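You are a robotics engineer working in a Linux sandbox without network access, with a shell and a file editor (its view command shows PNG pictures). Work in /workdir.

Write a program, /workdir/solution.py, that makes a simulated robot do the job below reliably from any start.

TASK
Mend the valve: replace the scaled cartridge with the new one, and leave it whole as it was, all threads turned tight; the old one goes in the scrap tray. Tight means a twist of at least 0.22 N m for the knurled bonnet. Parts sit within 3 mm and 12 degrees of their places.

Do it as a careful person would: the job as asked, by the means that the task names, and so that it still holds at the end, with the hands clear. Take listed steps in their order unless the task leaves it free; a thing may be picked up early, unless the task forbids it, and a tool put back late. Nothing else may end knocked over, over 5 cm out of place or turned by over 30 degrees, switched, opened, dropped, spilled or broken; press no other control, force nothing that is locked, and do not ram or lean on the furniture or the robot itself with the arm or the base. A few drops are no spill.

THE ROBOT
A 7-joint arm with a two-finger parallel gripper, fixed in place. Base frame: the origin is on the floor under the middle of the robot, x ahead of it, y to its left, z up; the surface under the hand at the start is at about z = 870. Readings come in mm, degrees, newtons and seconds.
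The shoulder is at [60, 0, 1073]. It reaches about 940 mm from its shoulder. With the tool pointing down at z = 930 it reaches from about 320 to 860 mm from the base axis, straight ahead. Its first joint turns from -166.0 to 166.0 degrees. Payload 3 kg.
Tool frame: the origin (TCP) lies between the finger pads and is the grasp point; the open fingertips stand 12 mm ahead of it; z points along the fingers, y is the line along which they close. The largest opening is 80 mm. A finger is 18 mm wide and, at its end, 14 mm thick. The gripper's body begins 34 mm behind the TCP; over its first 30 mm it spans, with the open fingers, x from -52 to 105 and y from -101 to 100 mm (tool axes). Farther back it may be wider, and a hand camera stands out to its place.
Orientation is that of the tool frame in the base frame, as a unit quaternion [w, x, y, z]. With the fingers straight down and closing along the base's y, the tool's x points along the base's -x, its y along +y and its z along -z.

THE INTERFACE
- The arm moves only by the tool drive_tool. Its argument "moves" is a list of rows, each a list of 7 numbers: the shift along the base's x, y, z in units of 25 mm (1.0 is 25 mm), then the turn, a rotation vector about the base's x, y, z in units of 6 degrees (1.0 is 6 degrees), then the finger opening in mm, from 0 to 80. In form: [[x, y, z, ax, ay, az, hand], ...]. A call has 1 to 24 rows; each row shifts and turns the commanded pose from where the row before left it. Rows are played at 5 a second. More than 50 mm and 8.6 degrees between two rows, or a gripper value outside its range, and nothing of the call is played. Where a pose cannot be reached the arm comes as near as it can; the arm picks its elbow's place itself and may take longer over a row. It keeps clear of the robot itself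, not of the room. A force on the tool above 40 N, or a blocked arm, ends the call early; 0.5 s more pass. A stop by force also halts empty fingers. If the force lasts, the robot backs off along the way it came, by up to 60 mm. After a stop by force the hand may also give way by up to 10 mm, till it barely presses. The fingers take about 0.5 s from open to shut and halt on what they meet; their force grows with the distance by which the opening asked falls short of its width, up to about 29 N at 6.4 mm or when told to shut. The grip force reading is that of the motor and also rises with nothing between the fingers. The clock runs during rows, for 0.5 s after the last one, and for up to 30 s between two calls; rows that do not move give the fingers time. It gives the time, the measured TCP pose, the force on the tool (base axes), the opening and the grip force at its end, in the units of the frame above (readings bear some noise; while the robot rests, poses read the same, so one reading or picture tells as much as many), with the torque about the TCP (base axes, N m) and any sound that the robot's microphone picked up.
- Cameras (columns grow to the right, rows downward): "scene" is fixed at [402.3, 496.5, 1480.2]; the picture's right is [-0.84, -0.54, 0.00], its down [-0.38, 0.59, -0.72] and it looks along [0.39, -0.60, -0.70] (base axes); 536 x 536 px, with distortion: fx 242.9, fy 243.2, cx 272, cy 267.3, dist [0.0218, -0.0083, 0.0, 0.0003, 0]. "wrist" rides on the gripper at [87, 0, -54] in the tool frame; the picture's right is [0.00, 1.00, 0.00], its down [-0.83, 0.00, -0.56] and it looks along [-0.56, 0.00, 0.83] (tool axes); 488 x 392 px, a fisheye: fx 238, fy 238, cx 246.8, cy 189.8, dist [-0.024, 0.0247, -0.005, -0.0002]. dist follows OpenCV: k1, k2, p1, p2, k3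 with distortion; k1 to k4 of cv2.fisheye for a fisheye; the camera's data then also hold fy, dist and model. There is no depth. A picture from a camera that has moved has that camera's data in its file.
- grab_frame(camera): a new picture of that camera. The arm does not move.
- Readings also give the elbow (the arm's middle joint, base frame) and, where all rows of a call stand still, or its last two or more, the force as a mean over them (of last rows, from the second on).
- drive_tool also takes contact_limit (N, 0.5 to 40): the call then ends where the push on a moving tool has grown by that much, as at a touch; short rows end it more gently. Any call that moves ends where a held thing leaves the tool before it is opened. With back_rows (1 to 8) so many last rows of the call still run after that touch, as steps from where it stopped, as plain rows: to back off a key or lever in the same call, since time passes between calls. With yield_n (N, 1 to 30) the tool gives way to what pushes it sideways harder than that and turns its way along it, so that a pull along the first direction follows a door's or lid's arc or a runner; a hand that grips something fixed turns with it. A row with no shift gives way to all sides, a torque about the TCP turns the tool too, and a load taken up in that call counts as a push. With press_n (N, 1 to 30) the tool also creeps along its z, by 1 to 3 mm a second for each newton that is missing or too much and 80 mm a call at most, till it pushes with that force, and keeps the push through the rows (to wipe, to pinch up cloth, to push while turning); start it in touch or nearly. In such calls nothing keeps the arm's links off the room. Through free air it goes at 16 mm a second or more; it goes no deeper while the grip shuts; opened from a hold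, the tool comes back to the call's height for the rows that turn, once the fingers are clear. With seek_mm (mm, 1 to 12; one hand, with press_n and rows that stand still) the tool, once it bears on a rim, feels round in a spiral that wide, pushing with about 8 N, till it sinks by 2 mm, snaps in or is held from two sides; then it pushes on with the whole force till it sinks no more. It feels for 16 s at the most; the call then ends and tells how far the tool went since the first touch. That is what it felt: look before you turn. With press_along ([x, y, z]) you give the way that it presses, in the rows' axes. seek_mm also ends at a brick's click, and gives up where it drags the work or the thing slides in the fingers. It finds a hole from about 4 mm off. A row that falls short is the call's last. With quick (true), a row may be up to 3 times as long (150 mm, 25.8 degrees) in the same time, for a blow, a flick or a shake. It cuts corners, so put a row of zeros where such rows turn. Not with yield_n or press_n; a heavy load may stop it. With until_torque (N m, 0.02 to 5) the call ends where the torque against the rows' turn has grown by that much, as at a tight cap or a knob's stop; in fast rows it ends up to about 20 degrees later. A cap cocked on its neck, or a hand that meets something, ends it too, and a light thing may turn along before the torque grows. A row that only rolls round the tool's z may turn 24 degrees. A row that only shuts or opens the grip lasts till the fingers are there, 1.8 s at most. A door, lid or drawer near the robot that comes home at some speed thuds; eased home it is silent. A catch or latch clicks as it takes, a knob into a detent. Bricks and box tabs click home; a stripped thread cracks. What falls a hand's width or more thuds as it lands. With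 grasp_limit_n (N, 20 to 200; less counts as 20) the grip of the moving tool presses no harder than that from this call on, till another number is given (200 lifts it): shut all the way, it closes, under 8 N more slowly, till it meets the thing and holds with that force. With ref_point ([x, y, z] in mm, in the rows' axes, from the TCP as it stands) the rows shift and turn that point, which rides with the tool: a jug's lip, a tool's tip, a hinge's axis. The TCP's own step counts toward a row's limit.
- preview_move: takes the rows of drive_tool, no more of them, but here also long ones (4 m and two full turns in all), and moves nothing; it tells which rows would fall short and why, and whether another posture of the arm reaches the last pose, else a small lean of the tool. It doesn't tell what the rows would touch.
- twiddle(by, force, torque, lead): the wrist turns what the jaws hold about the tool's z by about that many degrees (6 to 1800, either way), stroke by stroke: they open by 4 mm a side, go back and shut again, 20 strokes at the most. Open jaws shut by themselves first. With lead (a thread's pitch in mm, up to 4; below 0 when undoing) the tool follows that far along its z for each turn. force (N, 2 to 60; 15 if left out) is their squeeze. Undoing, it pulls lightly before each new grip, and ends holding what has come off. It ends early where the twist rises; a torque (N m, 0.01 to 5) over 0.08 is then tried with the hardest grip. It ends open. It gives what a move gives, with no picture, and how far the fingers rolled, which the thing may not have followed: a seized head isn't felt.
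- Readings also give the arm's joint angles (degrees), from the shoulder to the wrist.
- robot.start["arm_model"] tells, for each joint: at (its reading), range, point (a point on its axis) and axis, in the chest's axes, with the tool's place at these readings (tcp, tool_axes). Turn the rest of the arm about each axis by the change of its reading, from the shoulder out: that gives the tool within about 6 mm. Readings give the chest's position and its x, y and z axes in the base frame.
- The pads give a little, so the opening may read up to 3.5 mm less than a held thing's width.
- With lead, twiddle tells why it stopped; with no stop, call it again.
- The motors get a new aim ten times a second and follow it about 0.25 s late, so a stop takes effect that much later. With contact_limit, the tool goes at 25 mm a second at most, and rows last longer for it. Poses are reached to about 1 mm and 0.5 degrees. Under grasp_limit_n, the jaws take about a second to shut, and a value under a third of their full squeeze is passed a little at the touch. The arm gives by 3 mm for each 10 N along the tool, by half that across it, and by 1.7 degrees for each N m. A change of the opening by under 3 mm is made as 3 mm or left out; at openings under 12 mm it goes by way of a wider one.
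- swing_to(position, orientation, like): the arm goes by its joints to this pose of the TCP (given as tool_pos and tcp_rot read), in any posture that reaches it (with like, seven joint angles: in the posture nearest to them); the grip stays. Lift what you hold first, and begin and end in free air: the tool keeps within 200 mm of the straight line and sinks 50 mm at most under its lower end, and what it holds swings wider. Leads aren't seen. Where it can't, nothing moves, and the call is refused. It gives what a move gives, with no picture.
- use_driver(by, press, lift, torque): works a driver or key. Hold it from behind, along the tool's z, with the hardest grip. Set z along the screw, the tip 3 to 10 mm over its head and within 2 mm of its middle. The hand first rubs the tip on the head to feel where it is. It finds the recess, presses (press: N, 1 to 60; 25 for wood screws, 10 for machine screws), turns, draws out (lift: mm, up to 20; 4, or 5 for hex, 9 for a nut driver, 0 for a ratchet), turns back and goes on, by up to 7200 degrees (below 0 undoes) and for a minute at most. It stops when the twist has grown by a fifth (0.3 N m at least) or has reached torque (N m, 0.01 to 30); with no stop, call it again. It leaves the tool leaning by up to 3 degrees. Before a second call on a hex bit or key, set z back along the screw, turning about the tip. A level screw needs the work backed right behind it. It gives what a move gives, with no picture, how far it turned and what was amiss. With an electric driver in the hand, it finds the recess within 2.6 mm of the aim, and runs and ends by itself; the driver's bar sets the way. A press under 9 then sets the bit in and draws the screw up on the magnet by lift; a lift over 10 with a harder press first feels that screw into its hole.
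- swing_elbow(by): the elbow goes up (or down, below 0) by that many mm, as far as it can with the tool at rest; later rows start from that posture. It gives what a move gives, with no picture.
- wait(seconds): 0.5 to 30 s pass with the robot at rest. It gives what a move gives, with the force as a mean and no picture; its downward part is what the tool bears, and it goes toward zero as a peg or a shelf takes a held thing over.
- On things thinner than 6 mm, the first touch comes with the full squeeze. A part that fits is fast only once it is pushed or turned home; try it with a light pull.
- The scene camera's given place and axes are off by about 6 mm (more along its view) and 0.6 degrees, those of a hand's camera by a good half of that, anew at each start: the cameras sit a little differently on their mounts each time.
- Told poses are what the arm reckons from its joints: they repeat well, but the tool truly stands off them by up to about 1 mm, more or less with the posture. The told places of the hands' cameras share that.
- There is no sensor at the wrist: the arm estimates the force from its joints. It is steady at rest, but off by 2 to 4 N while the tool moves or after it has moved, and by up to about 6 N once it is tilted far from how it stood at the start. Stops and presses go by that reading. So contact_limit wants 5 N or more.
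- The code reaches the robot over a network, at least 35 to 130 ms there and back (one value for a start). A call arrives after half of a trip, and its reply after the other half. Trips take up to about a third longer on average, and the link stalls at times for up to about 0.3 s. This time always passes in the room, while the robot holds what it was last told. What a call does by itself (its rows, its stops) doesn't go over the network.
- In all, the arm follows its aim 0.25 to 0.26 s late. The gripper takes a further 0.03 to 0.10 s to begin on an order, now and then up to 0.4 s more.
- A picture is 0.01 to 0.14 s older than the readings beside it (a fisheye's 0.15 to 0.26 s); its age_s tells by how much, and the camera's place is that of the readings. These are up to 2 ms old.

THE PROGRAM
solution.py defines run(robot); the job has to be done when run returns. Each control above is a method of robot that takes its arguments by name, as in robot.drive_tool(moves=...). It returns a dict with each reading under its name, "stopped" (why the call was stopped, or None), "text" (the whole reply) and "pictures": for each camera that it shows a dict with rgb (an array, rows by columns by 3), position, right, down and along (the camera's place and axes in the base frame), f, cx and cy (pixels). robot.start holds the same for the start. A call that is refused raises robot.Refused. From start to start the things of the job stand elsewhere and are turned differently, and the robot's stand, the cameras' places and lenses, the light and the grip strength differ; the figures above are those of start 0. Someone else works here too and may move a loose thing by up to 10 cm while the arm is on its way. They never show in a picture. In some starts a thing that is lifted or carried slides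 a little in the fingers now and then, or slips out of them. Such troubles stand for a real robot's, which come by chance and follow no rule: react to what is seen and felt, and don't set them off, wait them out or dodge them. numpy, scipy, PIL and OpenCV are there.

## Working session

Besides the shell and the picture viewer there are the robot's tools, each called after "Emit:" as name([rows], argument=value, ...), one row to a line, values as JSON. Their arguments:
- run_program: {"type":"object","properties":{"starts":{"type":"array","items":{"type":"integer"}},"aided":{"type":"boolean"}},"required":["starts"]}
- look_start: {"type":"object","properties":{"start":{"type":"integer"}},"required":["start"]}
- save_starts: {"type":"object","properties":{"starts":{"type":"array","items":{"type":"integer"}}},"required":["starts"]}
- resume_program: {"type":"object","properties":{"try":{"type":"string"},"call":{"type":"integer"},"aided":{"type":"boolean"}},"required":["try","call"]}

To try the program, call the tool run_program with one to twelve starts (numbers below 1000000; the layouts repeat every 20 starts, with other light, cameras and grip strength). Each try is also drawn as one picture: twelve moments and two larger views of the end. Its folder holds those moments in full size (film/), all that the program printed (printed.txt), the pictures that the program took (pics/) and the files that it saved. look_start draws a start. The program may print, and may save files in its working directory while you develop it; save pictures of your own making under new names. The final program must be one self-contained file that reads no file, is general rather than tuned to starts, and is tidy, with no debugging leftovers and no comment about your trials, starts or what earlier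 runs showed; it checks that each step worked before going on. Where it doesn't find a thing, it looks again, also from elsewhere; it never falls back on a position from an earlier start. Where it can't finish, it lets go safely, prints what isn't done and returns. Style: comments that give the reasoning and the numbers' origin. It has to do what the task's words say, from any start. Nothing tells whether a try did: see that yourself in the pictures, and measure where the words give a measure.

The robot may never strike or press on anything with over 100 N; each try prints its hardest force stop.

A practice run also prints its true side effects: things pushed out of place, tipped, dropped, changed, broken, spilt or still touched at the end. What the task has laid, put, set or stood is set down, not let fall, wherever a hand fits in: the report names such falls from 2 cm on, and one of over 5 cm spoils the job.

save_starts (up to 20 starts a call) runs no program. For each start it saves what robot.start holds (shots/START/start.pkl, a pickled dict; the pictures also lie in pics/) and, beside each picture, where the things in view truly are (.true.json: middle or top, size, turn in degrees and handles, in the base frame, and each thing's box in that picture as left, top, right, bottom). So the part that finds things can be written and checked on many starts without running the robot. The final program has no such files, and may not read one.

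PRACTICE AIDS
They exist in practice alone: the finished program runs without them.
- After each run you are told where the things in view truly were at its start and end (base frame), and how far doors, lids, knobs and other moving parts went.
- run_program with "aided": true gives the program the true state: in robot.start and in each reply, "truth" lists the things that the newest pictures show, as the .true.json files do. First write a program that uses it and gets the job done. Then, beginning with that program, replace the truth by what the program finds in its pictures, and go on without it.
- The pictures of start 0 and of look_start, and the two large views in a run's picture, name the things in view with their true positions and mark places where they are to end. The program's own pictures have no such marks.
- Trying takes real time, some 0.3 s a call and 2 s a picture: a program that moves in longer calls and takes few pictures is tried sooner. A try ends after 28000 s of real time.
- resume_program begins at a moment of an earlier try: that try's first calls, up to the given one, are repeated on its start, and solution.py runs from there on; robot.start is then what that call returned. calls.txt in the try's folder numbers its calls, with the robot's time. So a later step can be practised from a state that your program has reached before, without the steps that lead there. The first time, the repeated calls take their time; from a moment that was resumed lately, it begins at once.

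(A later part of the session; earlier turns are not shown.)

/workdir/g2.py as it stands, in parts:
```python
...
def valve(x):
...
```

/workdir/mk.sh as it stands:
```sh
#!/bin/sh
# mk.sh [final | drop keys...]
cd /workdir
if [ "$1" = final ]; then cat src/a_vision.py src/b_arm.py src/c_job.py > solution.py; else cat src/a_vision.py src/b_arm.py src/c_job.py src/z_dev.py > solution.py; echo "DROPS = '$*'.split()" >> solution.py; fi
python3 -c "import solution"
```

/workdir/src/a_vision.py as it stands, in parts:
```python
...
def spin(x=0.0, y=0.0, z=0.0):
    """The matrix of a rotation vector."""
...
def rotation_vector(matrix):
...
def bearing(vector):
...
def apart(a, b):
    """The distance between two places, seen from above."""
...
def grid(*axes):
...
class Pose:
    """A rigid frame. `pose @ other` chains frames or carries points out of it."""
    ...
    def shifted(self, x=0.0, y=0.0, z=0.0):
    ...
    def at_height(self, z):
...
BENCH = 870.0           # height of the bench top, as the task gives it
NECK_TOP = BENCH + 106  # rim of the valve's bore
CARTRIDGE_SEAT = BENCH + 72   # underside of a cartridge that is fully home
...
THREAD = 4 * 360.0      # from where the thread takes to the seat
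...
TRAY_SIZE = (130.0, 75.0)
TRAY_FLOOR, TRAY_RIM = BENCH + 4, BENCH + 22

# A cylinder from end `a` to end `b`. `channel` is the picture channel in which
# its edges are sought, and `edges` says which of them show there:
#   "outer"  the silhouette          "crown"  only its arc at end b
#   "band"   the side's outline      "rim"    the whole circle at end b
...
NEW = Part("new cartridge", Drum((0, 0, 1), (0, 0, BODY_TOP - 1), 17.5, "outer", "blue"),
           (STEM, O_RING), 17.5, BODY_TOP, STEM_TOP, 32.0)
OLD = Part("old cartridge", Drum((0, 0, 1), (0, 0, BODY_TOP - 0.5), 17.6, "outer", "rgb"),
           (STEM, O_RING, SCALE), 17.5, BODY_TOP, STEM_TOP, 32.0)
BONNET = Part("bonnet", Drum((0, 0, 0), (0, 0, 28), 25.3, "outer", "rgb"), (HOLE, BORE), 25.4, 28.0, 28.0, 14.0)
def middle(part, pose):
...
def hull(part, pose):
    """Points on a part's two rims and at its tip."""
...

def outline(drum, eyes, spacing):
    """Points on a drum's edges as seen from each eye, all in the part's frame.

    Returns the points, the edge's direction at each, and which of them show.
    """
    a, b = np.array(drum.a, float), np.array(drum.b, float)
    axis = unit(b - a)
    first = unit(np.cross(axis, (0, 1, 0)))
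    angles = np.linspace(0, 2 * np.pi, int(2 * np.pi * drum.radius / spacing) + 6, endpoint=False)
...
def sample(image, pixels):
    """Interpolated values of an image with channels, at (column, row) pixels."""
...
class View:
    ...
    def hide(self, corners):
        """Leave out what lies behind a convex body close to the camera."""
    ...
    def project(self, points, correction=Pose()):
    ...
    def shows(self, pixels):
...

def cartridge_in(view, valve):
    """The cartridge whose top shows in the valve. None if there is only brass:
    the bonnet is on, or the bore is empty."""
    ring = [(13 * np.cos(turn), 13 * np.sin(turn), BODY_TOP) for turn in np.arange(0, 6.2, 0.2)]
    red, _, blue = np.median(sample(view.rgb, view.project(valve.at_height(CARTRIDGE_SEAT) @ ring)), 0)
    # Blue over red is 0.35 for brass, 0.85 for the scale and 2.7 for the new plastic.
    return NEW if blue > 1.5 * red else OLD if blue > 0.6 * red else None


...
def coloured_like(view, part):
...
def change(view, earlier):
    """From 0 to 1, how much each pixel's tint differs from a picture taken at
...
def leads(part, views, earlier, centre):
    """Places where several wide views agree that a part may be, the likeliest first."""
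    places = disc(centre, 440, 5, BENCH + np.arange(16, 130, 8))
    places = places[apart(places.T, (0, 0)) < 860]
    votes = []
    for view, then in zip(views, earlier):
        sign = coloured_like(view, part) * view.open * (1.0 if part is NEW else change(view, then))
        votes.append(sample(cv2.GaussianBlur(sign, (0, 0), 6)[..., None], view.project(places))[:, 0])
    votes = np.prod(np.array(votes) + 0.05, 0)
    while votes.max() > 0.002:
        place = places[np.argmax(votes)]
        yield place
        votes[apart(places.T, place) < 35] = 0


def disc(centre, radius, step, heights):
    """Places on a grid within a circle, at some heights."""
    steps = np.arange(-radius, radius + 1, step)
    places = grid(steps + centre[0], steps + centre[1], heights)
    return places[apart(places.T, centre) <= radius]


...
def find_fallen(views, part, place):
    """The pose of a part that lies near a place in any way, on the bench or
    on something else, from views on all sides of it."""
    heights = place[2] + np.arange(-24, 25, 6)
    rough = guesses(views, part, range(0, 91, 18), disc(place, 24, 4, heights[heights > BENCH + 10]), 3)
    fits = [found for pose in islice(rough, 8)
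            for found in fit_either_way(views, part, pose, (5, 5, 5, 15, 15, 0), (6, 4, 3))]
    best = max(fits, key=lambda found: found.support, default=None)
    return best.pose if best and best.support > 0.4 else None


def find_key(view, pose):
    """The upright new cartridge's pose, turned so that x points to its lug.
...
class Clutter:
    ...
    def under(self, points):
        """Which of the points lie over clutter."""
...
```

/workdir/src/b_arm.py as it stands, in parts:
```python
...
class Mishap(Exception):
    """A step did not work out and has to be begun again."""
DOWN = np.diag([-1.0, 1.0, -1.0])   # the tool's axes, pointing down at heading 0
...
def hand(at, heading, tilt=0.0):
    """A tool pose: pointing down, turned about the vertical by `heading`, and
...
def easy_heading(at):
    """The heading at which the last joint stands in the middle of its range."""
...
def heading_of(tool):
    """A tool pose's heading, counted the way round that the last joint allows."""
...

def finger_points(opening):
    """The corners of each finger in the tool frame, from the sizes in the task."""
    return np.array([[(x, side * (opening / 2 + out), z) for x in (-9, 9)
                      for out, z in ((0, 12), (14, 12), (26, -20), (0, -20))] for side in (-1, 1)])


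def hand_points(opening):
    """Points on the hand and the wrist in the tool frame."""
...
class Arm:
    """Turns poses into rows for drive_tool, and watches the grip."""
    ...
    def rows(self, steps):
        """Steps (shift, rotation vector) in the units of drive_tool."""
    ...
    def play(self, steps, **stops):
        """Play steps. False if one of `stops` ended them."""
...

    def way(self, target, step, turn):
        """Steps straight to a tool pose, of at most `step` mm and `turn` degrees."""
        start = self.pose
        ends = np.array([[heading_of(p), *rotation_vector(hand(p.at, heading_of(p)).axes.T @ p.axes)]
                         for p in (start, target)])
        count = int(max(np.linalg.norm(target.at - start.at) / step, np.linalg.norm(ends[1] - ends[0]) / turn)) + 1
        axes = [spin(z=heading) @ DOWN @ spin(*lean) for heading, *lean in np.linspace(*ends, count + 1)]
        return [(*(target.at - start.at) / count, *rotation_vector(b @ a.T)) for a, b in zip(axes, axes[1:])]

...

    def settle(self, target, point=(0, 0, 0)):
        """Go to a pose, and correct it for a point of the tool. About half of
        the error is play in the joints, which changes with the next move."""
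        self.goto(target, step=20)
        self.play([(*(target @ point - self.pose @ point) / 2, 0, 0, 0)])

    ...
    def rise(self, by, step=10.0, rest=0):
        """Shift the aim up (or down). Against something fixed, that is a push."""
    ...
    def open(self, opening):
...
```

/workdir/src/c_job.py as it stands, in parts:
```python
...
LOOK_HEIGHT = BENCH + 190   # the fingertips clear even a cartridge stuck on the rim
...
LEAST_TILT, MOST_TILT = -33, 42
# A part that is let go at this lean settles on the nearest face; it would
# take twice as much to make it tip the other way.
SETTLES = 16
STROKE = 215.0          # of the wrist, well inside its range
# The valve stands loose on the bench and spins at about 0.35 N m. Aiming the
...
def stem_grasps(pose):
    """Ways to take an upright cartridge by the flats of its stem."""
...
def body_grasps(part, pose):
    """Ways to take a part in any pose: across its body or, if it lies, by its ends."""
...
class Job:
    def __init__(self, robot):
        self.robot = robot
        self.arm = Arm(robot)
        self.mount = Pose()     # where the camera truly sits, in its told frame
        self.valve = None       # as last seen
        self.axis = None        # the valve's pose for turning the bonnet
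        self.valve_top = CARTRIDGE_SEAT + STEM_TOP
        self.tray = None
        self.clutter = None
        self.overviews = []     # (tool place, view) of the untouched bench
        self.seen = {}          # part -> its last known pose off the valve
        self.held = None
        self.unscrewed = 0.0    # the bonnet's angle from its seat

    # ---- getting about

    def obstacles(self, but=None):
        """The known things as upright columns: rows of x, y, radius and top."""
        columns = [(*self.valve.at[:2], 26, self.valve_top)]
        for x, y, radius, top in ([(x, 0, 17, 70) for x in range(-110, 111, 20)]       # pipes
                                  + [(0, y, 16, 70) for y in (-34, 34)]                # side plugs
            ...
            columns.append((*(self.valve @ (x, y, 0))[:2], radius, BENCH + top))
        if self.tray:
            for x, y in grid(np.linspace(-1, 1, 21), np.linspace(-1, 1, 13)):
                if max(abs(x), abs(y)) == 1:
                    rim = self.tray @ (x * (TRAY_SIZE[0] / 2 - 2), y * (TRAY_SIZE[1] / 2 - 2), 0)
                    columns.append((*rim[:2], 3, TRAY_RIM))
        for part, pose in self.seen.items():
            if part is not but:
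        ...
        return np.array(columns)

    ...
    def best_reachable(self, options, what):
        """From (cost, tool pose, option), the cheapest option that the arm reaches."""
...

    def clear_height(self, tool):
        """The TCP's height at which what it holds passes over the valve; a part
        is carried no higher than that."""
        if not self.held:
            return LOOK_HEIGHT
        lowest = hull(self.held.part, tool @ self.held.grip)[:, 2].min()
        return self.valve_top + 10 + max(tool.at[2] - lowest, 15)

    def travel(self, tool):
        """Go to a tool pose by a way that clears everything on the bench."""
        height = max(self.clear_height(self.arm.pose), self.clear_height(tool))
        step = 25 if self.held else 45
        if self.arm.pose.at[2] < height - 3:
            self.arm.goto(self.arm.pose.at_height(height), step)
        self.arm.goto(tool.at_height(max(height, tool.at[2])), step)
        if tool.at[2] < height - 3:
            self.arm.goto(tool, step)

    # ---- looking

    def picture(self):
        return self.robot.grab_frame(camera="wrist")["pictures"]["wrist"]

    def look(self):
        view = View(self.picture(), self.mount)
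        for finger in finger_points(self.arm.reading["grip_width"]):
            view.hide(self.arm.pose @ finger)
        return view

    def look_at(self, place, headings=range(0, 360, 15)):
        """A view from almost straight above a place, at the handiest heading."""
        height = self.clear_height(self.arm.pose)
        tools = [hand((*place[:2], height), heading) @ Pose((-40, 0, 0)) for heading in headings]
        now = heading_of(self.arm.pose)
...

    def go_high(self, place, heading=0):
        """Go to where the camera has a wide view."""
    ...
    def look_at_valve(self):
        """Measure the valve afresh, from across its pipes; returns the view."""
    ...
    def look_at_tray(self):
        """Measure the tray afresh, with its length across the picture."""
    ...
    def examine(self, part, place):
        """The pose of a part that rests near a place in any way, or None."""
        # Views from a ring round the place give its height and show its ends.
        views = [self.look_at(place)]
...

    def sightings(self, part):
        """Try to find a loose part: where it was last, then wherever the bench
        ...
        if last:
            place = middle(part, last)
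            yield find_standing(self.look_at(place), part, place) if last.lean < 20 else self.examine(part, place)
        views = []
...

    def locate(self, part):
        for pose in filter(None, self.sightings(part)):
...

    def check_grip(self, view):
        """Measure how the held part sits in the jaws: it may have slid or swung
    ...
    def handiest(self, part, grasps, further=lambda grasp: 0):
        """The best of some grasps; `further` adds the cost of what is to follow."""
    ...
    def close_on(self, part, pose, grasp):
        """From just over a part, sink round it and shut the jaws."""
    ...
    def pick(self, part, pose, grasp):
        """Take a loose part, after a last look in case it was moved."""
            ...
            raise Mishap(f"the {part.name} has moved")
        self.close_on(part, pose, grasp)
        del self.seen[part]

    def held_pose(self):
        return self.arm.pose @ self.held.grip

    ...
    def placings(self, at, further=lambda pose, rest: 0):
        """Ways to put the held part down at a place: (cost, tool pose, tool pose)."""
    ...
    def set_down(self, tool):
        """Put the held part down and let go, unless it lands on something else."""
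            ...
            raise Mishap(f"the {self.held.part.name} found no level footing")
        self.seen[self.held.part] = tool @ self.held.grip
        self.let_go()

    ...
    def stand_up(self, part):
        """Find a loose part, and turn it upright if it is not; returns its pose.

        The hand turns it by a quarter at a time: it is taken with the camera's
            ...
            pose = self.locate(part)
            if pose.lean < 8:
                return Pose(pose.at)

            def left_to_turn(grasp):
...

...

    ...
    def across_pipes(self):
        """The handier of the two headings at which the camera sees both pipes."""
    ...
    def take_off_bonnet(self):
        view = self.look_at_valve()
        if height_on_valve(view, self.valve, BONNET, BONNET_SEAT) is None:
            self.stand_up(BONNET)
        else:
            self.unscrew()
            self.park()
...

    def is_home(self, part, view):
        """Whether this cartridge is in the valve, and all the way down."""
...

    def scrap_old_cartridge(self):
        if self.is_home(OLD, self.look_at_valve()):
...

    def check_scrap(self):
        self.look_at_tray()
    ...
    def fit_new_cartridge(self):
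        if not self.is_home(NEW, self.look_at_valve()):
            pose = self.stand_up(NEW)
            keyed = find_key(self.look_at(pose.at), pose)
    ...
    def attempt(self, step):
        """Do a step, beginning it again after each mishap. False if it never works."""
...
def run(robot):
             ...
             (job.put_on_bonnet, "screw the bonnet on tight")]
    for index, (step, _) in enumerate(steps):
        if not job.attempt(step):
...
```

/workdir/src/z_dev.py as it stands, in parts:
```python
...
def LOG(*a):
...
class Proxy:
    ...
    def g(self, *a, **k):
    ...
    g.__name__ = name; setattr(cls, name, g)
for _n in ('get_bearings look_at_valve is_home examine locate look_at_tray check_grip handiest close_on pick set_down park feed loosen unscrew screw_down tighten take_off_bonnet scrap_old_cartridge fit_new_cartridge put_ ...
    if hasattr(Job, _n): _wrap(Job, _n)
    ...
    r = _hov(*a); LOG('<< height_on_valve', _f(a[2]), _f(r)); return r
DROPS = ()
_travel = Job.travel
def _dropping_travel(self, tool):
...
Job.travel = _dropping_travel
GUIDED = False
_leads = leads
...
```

```bash
cd /workdir; cp -r src src_v2; python3 - <<'EOF'
def sub(path, old, new):
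    s=open(path).read(); assert s.count(old)==1, (path, old, s.count(old)); open(path,'w').write(s.replace(old,new))
def span(path, a, b, new):
    s=open(path).read(); i=s.index(a); j=s.index(b,i); open(path,'w').write(s[:i]+new+s[j:])
A,B,C='src/a_vision.py','src/b_arm.py','src/c_job.py'
span(A,'    votes = []\n','def disc(','''    pixels = [view.project(places) for view in views]
    # Blue is sign enough for the new cartridge; the others look too much like wood.
    signs = [coloured_like(view, part) * view.open * (1.0 if part is NEW else change(view, then))
             for view, then in zip(views, earlier)]
    while True:
        votes = np.prod([sample(cv2.GaussianBlur(sign, (0, 0), 6)[..., None], where)[:, 0] + 0.05
                         for sign, where in zip(signs, pixels)], 0)
        best = np.argmax(votes)
        if votes[best] < 0.003:     # more than one view alone can give
            return
        yield places[best]
        for sign, where in zip(signs, pixels):
            cv2.circle(sign, np.int32(where[best]), 18, 0, -1)      # a part's size from up there


''')
sub(A,'''def outline(drum''','''def at_rest(part, pose, floor=BENCH):
    """A pose that nearly stands or lies on a floor, made to do so exactly."""
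    lean = 90 * round(pose.lean / 90)
    if abs(pose.lean - lean) > SETTLES or hull(part, pose)[:, 2].min() > floor + 6:
        return pose
    level = Pose(middle(part, pose), spin(z=bearing(pose.axes[:, 2])) @ spin(y=lean)) @ Pose((0, 0, -part.height / 2))
    return level.shifted(z=floor - hull(part, level)[:, 2].min())


def tray_rim(tray, inset):
    """Points all round the tray's rim, so far inside its outer edge."""
    points = grid(np.linspace(-1, 1, 21), np.linspace(-1, 1, 13))
    points = points[abs(points).max(1) == 1] * (np.array(TRAY_SIZE) / 2 - inset)
    return tray.at_height(TRAY_RIM) @ np.pad(points, ((0, 0), (0, 1)))


def outline(drum''')
sub(A,'''TRAY_FLOOR, TRAY_RIM = BENCH + 4, BENCH + 22
''','''TRAY_FLOOR, TRAY_RIM = BENCH + 4, BENCH + 22
# A part that is let go at this lean settles on the nearest face; it would
# take twice as much to make it tip the other way.
SETTLES = 16
''')
sub(C,'''# A part that is let go at this lean settles on the nearest face; it would
# take twice as much to make it tip the other way.
SETTLES = 16
''','')
sub(A,'''    return best.pose if best and best.support > 0.4 else None


def find_key''','''    return at_rest(part, best.pose) if best and best.support > 0.4 else None


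def find_key''')
sub(A,'''def cartridge_in(''','''def tray_is_at(view, tray):
    """Whether the tray is still there, from a view that may show only some of it."""
    pixels = view.project(tray_rim(tray, 9))
    red = sample(view.red[..., None].astype(float), pixels[view.shows(pixels)])
    return len(red) > 15 and red.mean() > 0.85


def cartridge_in(''')

# arm
sub(B,'''def finger_points(''','''def between(start, end, step, turn):
    """Tool poses all along a straight way, at most `step` mm and `turn` degrees apart."""
    ends = np.array([[*p.at, heading_of(p), *rotation_vector(hand(p.at, heading_of(p)).axes.T @ p.axes)]
                     for p in (start, end)])
    shift, turned = np.linalg.norm((ends[1] - ends[0]).reshape(1, -1)[:, :3]), np.linalg.norm(ends[1, 3:] - ends[0, 3:])
    return [Pose(row[:3], spin(z=row[3]) @ DOWN @ spin(*row[4:]))
            for row in np.linspace(*ends, int(max(shift / step, turned / turn)) + 2)]


def finger_points(''')
sub(B,'''    shift, turned = np.linalg.norm((ends[1] - ends[0]).reshape(1, -1)[:, :3]), np.linalg.norm(ends[1, 3:] - ends[0, 3:])
''','''    shift, turned = (np.linalg.norm(change) for change in np.split(ends[1] - ends[0], [3]))
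''')
span(B,'    def way(self','    def settle(','''    def way(self, targets, step, turn):
        """Steps through some tool poses, of at most `step` mm and `turn` degrees."""
        poses = [self.pose]
        for target in targets:
            poses += between(poses[-1], target, step, turn)[1:]
        return [(*b.at - a.at, *rotation_vector(b.axes @ a.axes.T)) for a, b in zip(poses, poses[1:])]

    def reaches(self, target):
        return "would fall short" not in self.robot.preview_move(moves=self.rows(self.way([target], 90, 20)))

    def goto(self, *targets, step=45.0):
        # The arm lags its aim, and the pictures lag the arm: end on a still row.
        self.play(self.way(targets, step, 8) + [np.zeros(6)])

''')
# job
span(C,'''        if self.tray:
            for x, y in grid''','        for part, pose in self.seen','''        if self.tray:
            columns += [(x, y, 3, top) for x, y, top in tray_rim(self.tray, 2)]
''')
span(C,'    def clear_height(','    # ---- looking','''    def clear_height(self, tool):
        """The TCP's height at which the hand may pass a tool pose. A part is
        carried no higher than need be, so that it cannot fall far."""
        if not self.held:
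            return max(tool.at[2], LOOK_HEIGHT)
        points = np.vstack([tool @ hand_points(self.arm.gripped), hull(self.held.part, tool @ self.held.grip)])
        x, y, radius, top = self.obstacles().T
        near = np.hypot(points[:, :1] - x, points[:, 1:2] - y) < radius + 20
        # The tray may have been moved anywhere, and the cloth is 60 mm high.
        ground = np.maximum(np.max(near * top, 1), np.where(self.clutter.under(points), BENCH + 60, TRAY_RIM))
        return tool.at[2] + np.max(ground + 10 - points[:, 2])

    def travel(self, tool):
        """Go to a tool pose by a way that clears everything on the bench."""
        step = 25 if self.held else 45
        way = between(self.arm.pose, tool, 0.8 * step, 7.5)
        # Go up one step early and down one late, and never dip in between.
        heights = ndimage.maximum_filter1d([self.clear_height(pose) for pose in way], 3)
        heights = np.minimum(np.maximum.accumulate(heights), np.maximum.accumulate(heights[::-1])[::-1])
        way = [pose.at_height(height) for pose, height in zip(way, heights)]
        if abs(heights[0] - self.arm.pose.at[2]) > 3:
            self.arm.goto(way[0], step=step)
        self.arm.goto(*way[1:], step=step)
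        if abs(heights[-1] - tool.at[2]) > 3:
            self.arm.goto(tool, step=step)

''')
sub(C,'''            view.hide(self.arm.pose @ finger)
        return view
''','''            view.hide(self.arm.pose @ finger)
        return view
''')
sub(C,'''        height = self.clear_height(self.arm.pose)
        tools = [hand((*place[:2], height), heading)''','''        tools = [hand((*place[:2], LOOK_HEIGHT), heading)''')
span(C,'        # Views from a ring round','    def sightings','''        # As the hand turns over the place, the camera circles it. This high up,
        # the gripper's body passes over the tallest things on the bench.
        views = []
        for turn in (-126, -42, 42, 126):
            self.travel(hand((*place[:2], LOOK_HEIGHT + 35), easy_heading(place) + turn))
            views.append(self.look())
        return find_fallen(views, part, place)

''')
span(C,'''        views = []
        for place, _ in self.overviews:''','    def locate(','''        views = []
        for place, _ in self.overviews:
            self.go_high(place)
            views.append(self.look())
            for other, pose in self.seen.items():
                views[-1].hide(hull(other._replace(radius=other.radius + 4), pose))
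        for place in islice(leads(part, views, [view for _, view in self.overviews], self.valve.at), 4):
            yield self.examine(part, place)

''')
sub(C,"if last.lean < 20 else","if last.lean < 1 else")
sub(C,'''        self.close_on(part, pose, grasp)
        del self.seen[part]
''','''        self.close_on(part, pose, grasp)
        del self.seen[part]
        self.arm.rise(8, rest=1)
        self.check_grip(self.look())
''')
sub(C,'''        self.seen[self.held.part] = tool @ self.held.grip
''','''        part, pose = self.held.part, tool @ self.held.grip
        self.seen[part] = at_rest(part, pose, hull(part, pose)[:, 2].min())
''')
sub(C,'''        """Find a loose part, and turn it upright if it is not; returns its pose.
''','''        """Find a loose part, and stand it on the bench if it is not; returns its pose.
''')
sub(C,'''            if pose.lean < 8:
                return Pose(pose.at)
''','''            if pose.lean < 1 and pose.at[2] < BENCH + 3:
                return Pose(pose.at)
''')
span(C,'    def scrap_old_cartridge','    def check_scrap','''    def lay_in_tray(self):
        for _ in range(3):
            tool = self.best_reachable(self.placings(self.tray.at), "reach into the tray")
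            self.travel(tool.shifted(z=TRAY_RIM + 10 - TRAY_FLOOR))
            view = self.look()
            view.hide(hull(OLD, self.held_pose()))
            if tray_is_at(view, self.tray):
                return self.set_down(tool)
            self.look_at_tray()
        raise Mishap("the tray does not show clearly")

    def scrap_old_cartridge(self):
        # The way to the tray leads past the new cartridge.
        self.locate(NEW)
        self.look_at_tray()
        if self.is_home(OLD, self.look_at_valve()):
            pose = self.valve.at_height(CARTRIDGE_SEAT)
            self.valve_top = NECK_TOP
            grasp = self.handiest(OLD, stem_grasps(pose), lambda g: abs(heading_of(g.tool) - self.across_pipes()) / 10)
            self.arm.open(grasp.opening)
            self.travel(grasp.tool.at_height(LOOK_HEIGHT))
            self.close_on(OLD, pose, grasp)
            self.arm.rise(NECK_TOP + 10 - CARTRIDGE_SEAT)
        else:
            pose = self.locate(OLD)
            self.pick(OLD, pose, self.handiest(OLD, body_grasps(OLD, pose)))
        self.lay_in_tray()
        self.check_scrap()

''')
sub(C,'''        if not self.is_home(NEW, self.look_at_valve()):
            pose = self.stand_up(NEW)''','''        view = self.look_at_valve()
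        if cartridge_in(view, self.valve) is OLD:
            raise Mishap("the old cartridge is still in the valve")
        if not self.is_home(NEW, view):
            pose = self.stand_up(NEW)''')
s=open(C).read()
s=s[:s.index('    for index, (step, _) in enumerate(steps):')]+'''    undone = []
    stuck = False
    for step, what in steps:
        if stuck or not job.attempt(step):
            undone.append(what)
            # The valve can still be mended if only the old cartridge went astray.
            stuck = stuck or step != job.scrap_old_cartridge
    print("Not done: " + "; ".join(undone) + "." if undone else "The valve is mended.")
'''
open(C,'w').write(s)
EOF
grep -n "goto(" src/*.py | grep -v "step=" | grep ", step\|, 25" 
```

```text
src/z_dev.py:73:        self.arm.goto(self.arm.pose.at_height(height), 25)
```

```bash
cd /workdir; python3 - <<'EOF'
s=open('src/z_dev.py').read()
i=s.index('_travel = Job.travel'); j=s.index('GUIDED = False')
s=s[:i]+'''_goto = Arm.goto
def _dropping_goto(self, *targets, step=45.0):
    j = _proxy.job
    key = j.held and (j.held.part.name[0] + ('2' if j.held.part is BONNET and j.unscrewed == THREAD else ''))
    mode = [m for m in _todo if key and m.rstrip('tT') == key]
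    if mode and len(targets) > 4 and apart(targets[0].at, targets[-1].at) > 50:
        _todo.remove(mode[0]); k = int(_rng.uniform(0, 1) * len(targets))
        if mode[0][-1] in 'tT':
            k = int(_rng.uniform(.5, 1) * len(targets)) if key in 'ob' else int(_rng.uniform(0, .4) * len(targets))
            _goto(self, *targets[:k + 1], step=step); p = self.pose
            p = p.shifted(z=25 if mode[0][-1] == 't' else 70); _goto(self, p, step=25)
            _goto(self, hand(p.at, heading_of(p), _rng.uniform(42, 55)), step=25); rows = []
        else:
            rows = self.rows(self.way(targets[:k + 3], step, 8))
            for r in rows[-3:]: r[6] = self.gripped + 10
        rows += [[0, 0, 0, 0, 0, 0, self.gripped + (22 if key in 'on' else 10)]] * 3
        LOG('DROP', key, k); print('DROP', mode[0])
        for i in range(0, len(rows), 24): self.reading = self.robot.drive_tool(moves=rows[i:i + 24])
        self.play([np.zeros(6)] * 4)
    return _goto(self, *targets, step=step)
Arm.goto = _dropping_goto
'''+s[j:]
s=s.replace("bring_over_valve check_scrap'","bring_over_valve check_scrap lay_in_tray'")
s=s.replace("DROPS = ()\n","""_tia = tray_is_at
def tray_is_at(view, tray):
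    px = view.project(tray_rim(tray, 9)); red = sample(view.red[..., None].astype(float), px[view.shows(px)])
    LOG('<< tray_is_at', len(red), round(float(red.mean()), 2)); return _tia(view, tray)
DROPS = ()
""")
open('src/z_dev.py','w').write(s)
EOF
./mk.sh && echo ok
```

```text
ok
```

Emit:
run_program(starts=[18,19,15], aided=true)

```text
start 18: the program ran to its end; ended at 330 s after 262 calls; force stops 0; side effects: none; picture: runs/023_start18/film.png
truly, at the start (base frame, mm): new cartridge middle [654.0, 309.0, 900.0], turned -55.0 degrees; knurled bonnet middle [655.0, 125.0, 973.0], turned -90.0 degrees; scaled cartridge middle [654.0, 125.0, 972.0], turned -90.0 degrees; tray top [558.0, 405.0, 874.0], turned -85.0 degrees; shower valve middle [655.0, 125.0, 920.0], turned -90.0 degrees; stone sample middle [570.0, -31.0, 878.0], turned -96.0 degrees; scrap tray middle [558.0, 405.0, 881.0], turned -85.0 degrees; stone sample middle [571.0, -162.0, 878.0], turned -90.0 degrees; canvas drop cloth middle [767.0, 345.0, 891.0], its own corners [[745.0, 353.0, 872.0], [823.0, 221.0, 871.0], [761.0, 294.0, 928.0], [662.0, 481.0, 872.0]], 17% lying open
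truly, at the end (base frame, mm): new cartridge middle [654.0, 125.0, 972.0], turned -91.0 degrees; knurled bonnet middle [655.0, 125.0, 973.0], turned 94.0 degrees; scaled cartridge middle [557.0, 405.0, 904.0], turned -105.0 degrees; tray top [558.0, 405.0, 874.0], turned -85.0 degrees; shower valve middle [655.0, 125.0, 920.0], turned -90.0 degrees; canvas drop cloth middle [767.0, 345.0, 891.0], its own corners [[745.0, 353.0, 872.0], [823.0, 221.0, 871.0], [761.0, 294.0, 928.0], [662.0, 481.0, 872.0]], 17% lying open; stone sample middle [570.0, -31.0, 878.0], turned -96.0 degrees; scrap tray middle [558.0, 405.0, 881.0], turned -85.0 degrees; shower valve leaflet middle [981.0, 324.0, 1003.0], turned -83.0 degrees; island cabinet drawer middle [681.0, 350.0, 740.0], slid to 0.0 (shut 0.0, open 400.0); stone sample middle [571.0, -162.0, 878.0], turned -90.0 degrees; flood light head middle [808.0, -195.0, 1023.0], turned to 0.0 degrees (shut 0.0, open 60.0)
truly, parts that move: flood light head turns from 0 (shut) to 60 (open) degrees: 0 at the start, 0 to 0 on the way, 0 at the end; island cabinet drawer slides from 0 (shut) to 400 (open) mm: 0 at the start, 0 to 0 on the way, 0 at the end; drawer cabinet drawer slides from 0 (shut) to 400 (open) mm: 0 at the start, 0 to 0 on the way, 0 at the end; flood light switch turns from 0 (shut) to 50 (open) degrees: -0 at the start, -0 to -0 on the way, -0 at the end
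The bonnet is tight, at 0.50 N m.
The valve is mended.

start 19: the program ran to its end; ended at 351 s after 256 calls; force stops 0; side effects: none; picture: runs/023_start19/film.png
truly, at the start (base frame, mm): new cartridge middle [567.0, 228.0, 900.0], turned -169.0 degrees; knurled bonnet middle [655.0, 125.0, 973.0], turned -90.0 degrees; scaled cartridge middle [654.0, 125.0, 972.0], turned -90.0 degrees; tray top [575.0, 390.0, 874.0], turned -79.0 degrees
truly, at the end (base frame, mm): new cartridge middle [654.0, 125.0, 972.0], turned -90.0 degrees; knurled bonnet middle [656.0, 125.0, 973.0], turned -40.0 degrees; scaled cartridge middle [574.0, 391.0, 904.0], turned -90.0 degrees; tray top [575.0, 390.0, 874.0], turned -79.0 degrees; shower valve middle [656.0, 125.0, 920.0], turned -90.0 degrees; canvas drop cloth middle [767.0, 345.0, 891.0], its own corners [[745.0, 353.0, 872.0], [823.0, 221.0, 871.0], [761.0, 294.0, 928.0], [662.0, 481.0, 872.0]], 17% lying open; stone sample middle [570.0, -31.0, 878.0], turned -96.0 degrees; scrap tray middle [575.0, 390.0, 881.0], turned -79.0 degrees; shower valve leaflet middle [986.0, 305.0, 1003.0], turned -91.0 degrees; island cabinet drawer middle [681.0, 350.0, 740.0], slid to 0.0 (shut 0.0, open 400.0); stone sample middle [571.0, -162.0, 878.0], turned -90.0 degrees
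truly, parts that move: flood light head turns from 0 (shut) to 60 (open) degrees: 0 at the start, 0 to 0 on the way, 0 at the end; island cabinet drawer slides from 0 (shut) to 400 (open) mm: 0 at the start, 0 to 0 on the way, 0 at the end; drawer cabinet drawer slides from 0 (shut) to 400 (open) mm: 0 at the start, 0 to 0 on the way, 0 at the end; flood light switch turns from 0 (shut) to 50 (open) degrees: -0 at the start, -0 to -0 on the way, -0 at the end
The bonnet is tight, at 0.45 N m.
The valve is mended.

start 15: the program ran to its end; ended at 322 s after 258 calls; force stops 0; side effects: none; picture: runs/023_start15/film.png
truly, at the start (base frame, mm): new cartridge middle [468.0, 419.0, 900.0], turned -94.0 degrees; knurled bonnet middle [605.0, 275.0, 973.0], turned -90.0 degrees; scaled cartridge middle [603.0, 275.0, 972.0], turned -90.0 degrees; tray top [580.0, 423.0, 874.0], turned -123.0 degrees; shower valve middle [605.0, 275.0, 920.0], turned -90.0 degrees; stone sample middle [520.0, 120.0, 878.0], turned -96.0 degrees; scrap tray middle [580.0, 423.0, 881.0], turned -123.0 degrees; stone sample middle [521.0, -12.0, 878.0], turned -90.0 degrees; canvas drop cloth middle [717.0, 495.0, 891.0], its own corners [[694.0, 503.0, 872.0], [772.0, 371.0, 871.0], [711.0, 445.0, 928.0], [612.0, 631.0, 872.0]], 17% lying open; flood light head middle [758.0, -44.0, 1023.0], turned to 0.0 degrees (shut 0.0, open 60.0)
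truly, at the end (base frame, mm): new cartridge middle [604.0, 276.0, 972.0], turned -91.0 degrees; knurled bonnet middle [605.0, 276.0, 973.0], turned -52.0 degrees; scaled cartridge middle [578.0, 421.0, 904.0], turned -90.0 degrees; tray top [580.0, 423.0, 874.0], turned -123.0 degrees; shower valve middle [605.0, 276.0, 920.0], turned -90.0 degrees; scrap tray middle [580.0, 423.0, 881.0], turned -123.0 degrees; canvas drop cloth middle [717.0, 495.0, 891.0], its own corners [[694.0, 503.0, 872.0], [772.0, 371.0, 871.0], [711.0, 445.0, 928.0], [612.0, 631.0, 872.0]], 17% lying open; stone sample middle [520.0, 120.0, 878.0], turned -96.0 degrees; shower valve leaflet middle [939.0, 444.0, 1003.0], turned -86.0 degrees; island cabinet drawer middle [631.0, 500.0, 740.0], slid to 0.0 (shut 0.0, open 400.0); stone sample middle [521.0, -12.0, 878.0], turned -90.0 degrees; flood light head middle [758.0, -44.0, 1023.0], turned to 0.0 degrees (shut 0.0, open 60.0)
truly, parts that move: flood light head turns from 0 (shut) to 60 (open) degrees: 0 at the start, 0 to 0 on the way, 0 at the end; island cabinet drawer slides from 0 (shut) to 400 (open) mm: 0 at the start, 0 to 0 on the way, 0 at the end; drawer cabinet drawer slides from 0 (shut) to 400 (open) mm: 0 at the start, 0 to 0 on the way, 0 at the end
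The bonnet is tight, at 0.71 N m.
The valve is mended.
```

```bash
cd /workdir; for s in 18 19 15; do echo == $s; grep -E "^<<|^!!|fit" runs/023_start$s/log.txt | grep -vE "handiest|close_on|look_at_valve|park|set_down" | cut -c1-150; done | head -150
```

```text
== 18
<< calibrate Fit(<[655.2, 125.0, 870.0] yaw 179.8 lean 0.0> sup 0.80)
<< get_bearings None valve <[655.2, 125.0, 870.0] yaw 179.8 lean 0.0> mount [ 2.1  0.3 -4.1]
<< height_on_valve bonnet -1.25
<< loosen None 
<< unscrew None 
<< take_off_bonnet None 
     fit find_standing Fit(<[656.2, 310.1, 870.3] yaw 0.0 lean 0.0> sup 0.78)
     fit find_standing Fit(<[660.2, 315.0, 870.1] yaw 0.0 lean 0.0> sup 0.32)
     fit find_standing Fit(<[650.0, 302.5, 870.0] yaw 0.0 lean 0.0> sup 0.22)
<< locate <[656.2, 310.1, 870.3] yaw 0.0 lean 0.0> 
<< look_at_tray . <[558.8, 405.6, 874.0] yaw 94.9 lean 0.0>
<< height_on_valve old cartridge -0.57
<< is_home . 
<< tray_is_at 48 0.98
<< lay_in_tray None 
<< look_at_tray . <[558.8, 405.6, 874.0] yaw 95.0 lean 0.0>
     fit find_standing Fit(<[560.1, 405.4, 874.2] yaw 0.0 lean 0.0> sup 0.62)
     fit find_standing Fit(<[567.8, 418.0, 874.0] yaw 0.0 lean 0.0> sup 0.43)
     fit find_standing Fit(<[571.9, 397.1, 874.0] yaw 0.0 lean 0.0> sup 0.31)
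<< locate <[560.1, 405.4, 874.2] yaw 0.0 lean 0.0> 
<< check_scrap None 
<< scrap_old_cartridge None 
>> fit_new_cartridge
<< is_home False 
     fit find_standing Fit(<[655.0, 309.7, 870.2] yaw 0.0 lean 0.0> sup 0.71)
     fit find_standing Fit(<[657.1, 314.4, 870.3] yaw 0.0 lean 0.0> sup 0.28)
     fit find_standing Fit(<[664.3, 310.0, 870.3] yaw 0.0 lean 0.0> sup 0.09)
<< locate <[655.0, 309.7, 870.2] yaw 0.0 lean 0.0> 
<< stand_up <[655.0, 309.7, 870.2] yaw 0.0 lean 0.0> 
     fit pick Fit(<[656.5, 309.3, 870.5] yaw -142.0 lean 0.0> sup 0.73)
     fit check_grip Fit(<[656.0, 309.9, 879.4] yaw -142.0 lean 0.4> sup 0.71)
<< check_grip None grip <[-1.0, -0.3, 55.0] yaw 0.0 lean 179.4>[ 0.01   0.004 -1.   ] part <[656.0, 309.9, 879.4] yaw -142.0 lean 0.4>
<< pick None 
     fit check_grip Fit(<[655.8, 126.3, 986.4] yaw 179.7 lean 0.2> sup 0.80)
<< check_grip None grip <[-1.1, 0.1, 55.0] yaw 0.0 lean 179.8>[-0.     0.004 -1.   ] part <[655.8, 126.3, 986.4] yaw 179.7 lean 0.2>
     fit bring_over_valve Fit(<[655.3, 125.3, 870.0] yaw 179.8 lean 0.0> sup 0.70)
<< bring_over_valve None valve <[655.3, 125.3, 870.0] yaw 179.8 lean 0.0>
<< feed None 
<< height_on_valve new cartridge 0.69
<< is_home . 
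<< fit_new_cartridge None 
<< height_on_valve bonnet None
     fit find_standing Fit(<[707.7, -37.6, 869.5] yaw 0.0 lean 0.0> sup 0.63)
     fit find_standing Fit(<[694.2, -28.9, 869.8] yaw 0.0 lean 0.0> sup 0.33)
     fit find_standing Fit(<[721.0, -48.6, 870.0] yaw 0.0 lean 0.0> sup 0.20)
<< locate <[707.7, -37.6, 869.5] yaw 0.0 lean 0.0> 
<< stand_up <[707.7, -37.6, 869.5] yaw 0.0 lean 0.0> 
     fit pick Fit(<[707.9, -37.9, 869.4] yaw 0.0 lean 0.0> sup 0.63)
     fit check_grip Fit(<[708.2, -37.4, 877.7] yaw 0.0 lean 0.3> sup 0.72)
<< check_grip None grip <[-0.5, 0.0, 18.2] yaw -165.1 lean 179.9>[ 0.    -0.001 -1.   ] part <[708.2, -37.4, 877.7] yaw 0.0 lean 0.3>
<< pick None 
     fit check_grip Fit(<[655.6, 125.2, 1013.6] yaw 74.6 lean 0.1> sup 0.82)
<< check_grip None grip <[0.2, -0.1, 18.1] yaw -165.1 lean 179.9>[ 0.002 -0.001 -1.   ] part <[655.6, 125.2, 1013.6] yaw 74.6 lean 0.1>
     fit bring_over_valve Fit(<[655.1, 125.6, 870.0] yaw 179.8 lean 0.0> sup 0.85)
<< bring_over_valve None valve <[655.1, 125.6, 870.0] yaw 179.8 lean 0.0>
<< feed None 
<< tighten 0.50 
<< screw_down 0.50 
<< height_on_valve bonnet -1.17
<< put_on_bonnet None 
== 19
<< calibrate Fit(<[655.3, 124.5, 870.0] yaw 179.9 lean 0.0> sup 0.76)
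<< get_bearings None valve <[655.3, 124.5, 870.0] yaw 179.9 lean 0.0> mount [-0.9  1.5 -4.6]
<< height_on_valve bonnet -0.74
<< loosen None 
<< unscrew None 
<< take_off_bonnet None 
     fit find_standing Fit(<[568.5, 226.8, 870.1] yaw 0.0 lean 0.0> sup 0.65)
     fit find_standing Fit(<[572.1, 232.2, 870.0] yaw 0.0 lean 0.0> sup 0.22)
     fit find_standing Fit(<[562.6, 219.3, 870.1] yaw 0.0 lean 0.0> sup 0.13)
<< locate <[568.5, 226.8, 870.1] yaw 0.0 lean 0.0> 
<< look_at_tray . <[575.2, 390.2, 874.0] yaw 101.4 lean 0.0>
<< height_on_valve old cartridge 0.18
<< is_home . 
<< tray_is_at 48 0.97
<< lay_in_tray None 
<< look_at_tray . <[575.3, 390.2, 874.0] yaw 101.4 lean 0.0>
     fit find_standing Fit(<[576.7, 390.3, 874.0] yaw 0.0 lean 0.0> sup 0.73)
     fit find_standing Fit(<[581.7, 407.0, 874.0] yaw 0.0 lean 0.0> sup 0.36)
     fit find_standing Fit(<[569.0, 381.5, 874.0] yaw 0.0 lean 0.0> sup 0.31)
<< locate <[576.7, 390.3, 874.0] yaw 0.0 lean 0.0> 
<< check_scrap None 
<< scrap_old_cartridge None 
>> fit_new_cartridge
<< is_home False 
     fit find_standing Fit(<[568.3, 226.1, 870.1] yaw 0.0 lean 0.0> sup 0.63)
     fit find_standing Fit(<[571.4, 230.5, 870.1] yaw 0.0 lean 0.0> sup 0.26)
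     fit find_standing Fit(<[566.1, 223.5, 870.3] yaw 0.0 lean 0.0> sup 0.24)
<< locate <[568.3, 226.1, 870.1] yaw 0.0 lean 0.0> 
<< stand_up <[568.3, 226.1, 870.1] yaw 0.0 lean 0.0> 
     fit pick Fit(<[568.0, 226.4, 870.3] yaw 101.0 lean 0.0> sup 0.66)
     fit check_grip Fit(<[568.1, 226.3, 878.9] yaw 101.0 lean 0.5> sup 0.66)
<< check_grip None grip <[-0.3, -0.0, 54.2] yaw -179.7 lean 179.3>[ 0.013  0.001 -1.   ] part <[568.1, 226.3, 878.9] yaw 101.0 lean 0.5>
<< pick None 
     fit check_grip Fit(<[655.3, 124.9, 985.8] yaw 179.9 lean 0.7> sup 0.70)
<< check_grip None grip <[-0.3, 0.7, 54.1] yaw -179.7 lean 179.6>[ 0.005 -0.005 -1.   ] part <[655.3, 124.9, 985.8] yaw 179.9 lean 0.7>
     fit bring_over_valve Fit(<[654.7, 124.1, 870.0] yaw 179.9 lean 0.0> sup 0.65)
<< bring_over_valve None valve <[654.7, 124.1, 870.0] yaw 179.9 lean 0.0>
<< feed None 
<< height_on_valve new cartridge 0.15
<< is_home . 
<< fit_new_cartridge None 
<< height_on_valve bonnet None
     fit find_standing Fit(<[707.1, -35.5, 870.0] yaw 0.0 lean 0.0> sup 0.59)
     fit find_standing Fit(<[696.0, -28.0, 869.9] yaw 0.0 lean 0.0> sup 0.34)
     fit find_standing Fit(<[719.8, -47.1, 870.0] yaw 0.0 lean 0.0> sup 0.13)
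<< locate <[707.1, -35.5, 870.0] yaw 0.0 lean 0.0> 
<< stand_up <[707.1, -35.5, 870.0] yaw 0.0 lean 0.0> 
     fit pick Fit(<[707.9, -36.1, 869.6] yaw 0.0 lean 0.0> sup 0.61)
     fit check_grip Fit(<[707.4, -35.2, 877.8] yaw -0.0 lean 0.2> sup 0.66)
<< check_grip None grip <[-0.4, -0.3, 18.5] yaw -164.8 lean 179.8>[-0.001 -0.003 -1.   ] part <[707.4, -35.2, 877.8] yaw -0.0 lean 0.2>
<< pick None 
     fit check_grip Fit(<[654.5, 124.1, 1012.8] yaw 74.5 lean 0.2> sup 0.74)
<< check_grip None grip <[0.2, -0.4, 18.6] yaw -164.8 lean 179.9>[ 0.    -0.002 -1.   ] part <[654.5, 124.1, 1012.8] yaw 74.5 lean 0.2>
     fit bring_over_valve Fit(<[654.8, 124.8, 870.0] yaw -180.0 lean 0.0> sup 0.78)
<< bring_over_valve None valve <[654.8, 124.8, 870.0] yaw -180.0 lean 0.0>
<< feed None 
<< tighten 0.45 
<< screw_down 0.45 
<< height_on_valve bonnet -0.64
<< put_on_bonnet None 
== 15
<< calibrate Fit(<[605.4, 275.2, 870.0] yaw 179.5 lean 0.0> sup 0.69)
<< get_bearings None valve <[605.4, 275.2, 870.0] yaw 179.5 lean 0.0> mount [-1.4  1.5 -4.3]
<< height_on_valve bonnet -0.94
<< loosen None 
<< unscrew None 
<< take_off_bonnet None 
     fit find_standing Fit(<[469.4, 420.1, 869.8] yaw 0.0 lean 0.0> sup 0.57)
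     fit find_standing Fit(<[473.0, 423.4, 870.0] yaw 0.0 lean 0.0> sup 0.26)
     fit find_standing Fit(<[464.3, 412.2, 870.0] yaw 0.0 lean 0.0> sup 0.06)
<< locate <[469.4, 420.1, 869.8] yaw 0.0 lean 0.0> 
<< look_at_tray . <[579.4, 421.8, 874.0] yaw 56.5 lean 0.0>
<< height_on_valve old cartridge 0.07
<< is_home . 
<< tray_is_at 50 0.98
<< lay_in_tray None 
<< look_at_tray . <[579.8, 421.7, 874.0] yaw 56.6 lean 0.0>
     fit find_standing Fit(<[579.4, 421.2, 874.2] yaw 0.0 lean 0.0> sup 0.65)
     fit find_standing Fit(<[572.9, 430.3, 874.2] yaw 0.0 lean 0.0> sup 0.32)
     fit find_standing Fit(<[577.5, 436.2, 874.1] yaw 0.0 lean 0.0> sup 0.30)
<< locate <[579.4, 421.2, 874.2] yaw 0.0 lean 0.0> 
<< check_scrap None 
<< scrap_old_cartridge None 
>> fit_new_cartridge
<< is_home False 
     fit find_standing Fit(<[469.3, 420.0, 869.5] yaw 0.0 lean 0.0> sup 0.66)
     fit find_standing Fit(<[471.0, 425.4, 869.8] yaw 0.0 lean 0.0> sup 0.30)
     fit find_standing Fit(<[470.2, 419.5, 869.8] yaw 0.0 lean 0.0> sup 0.22)
```

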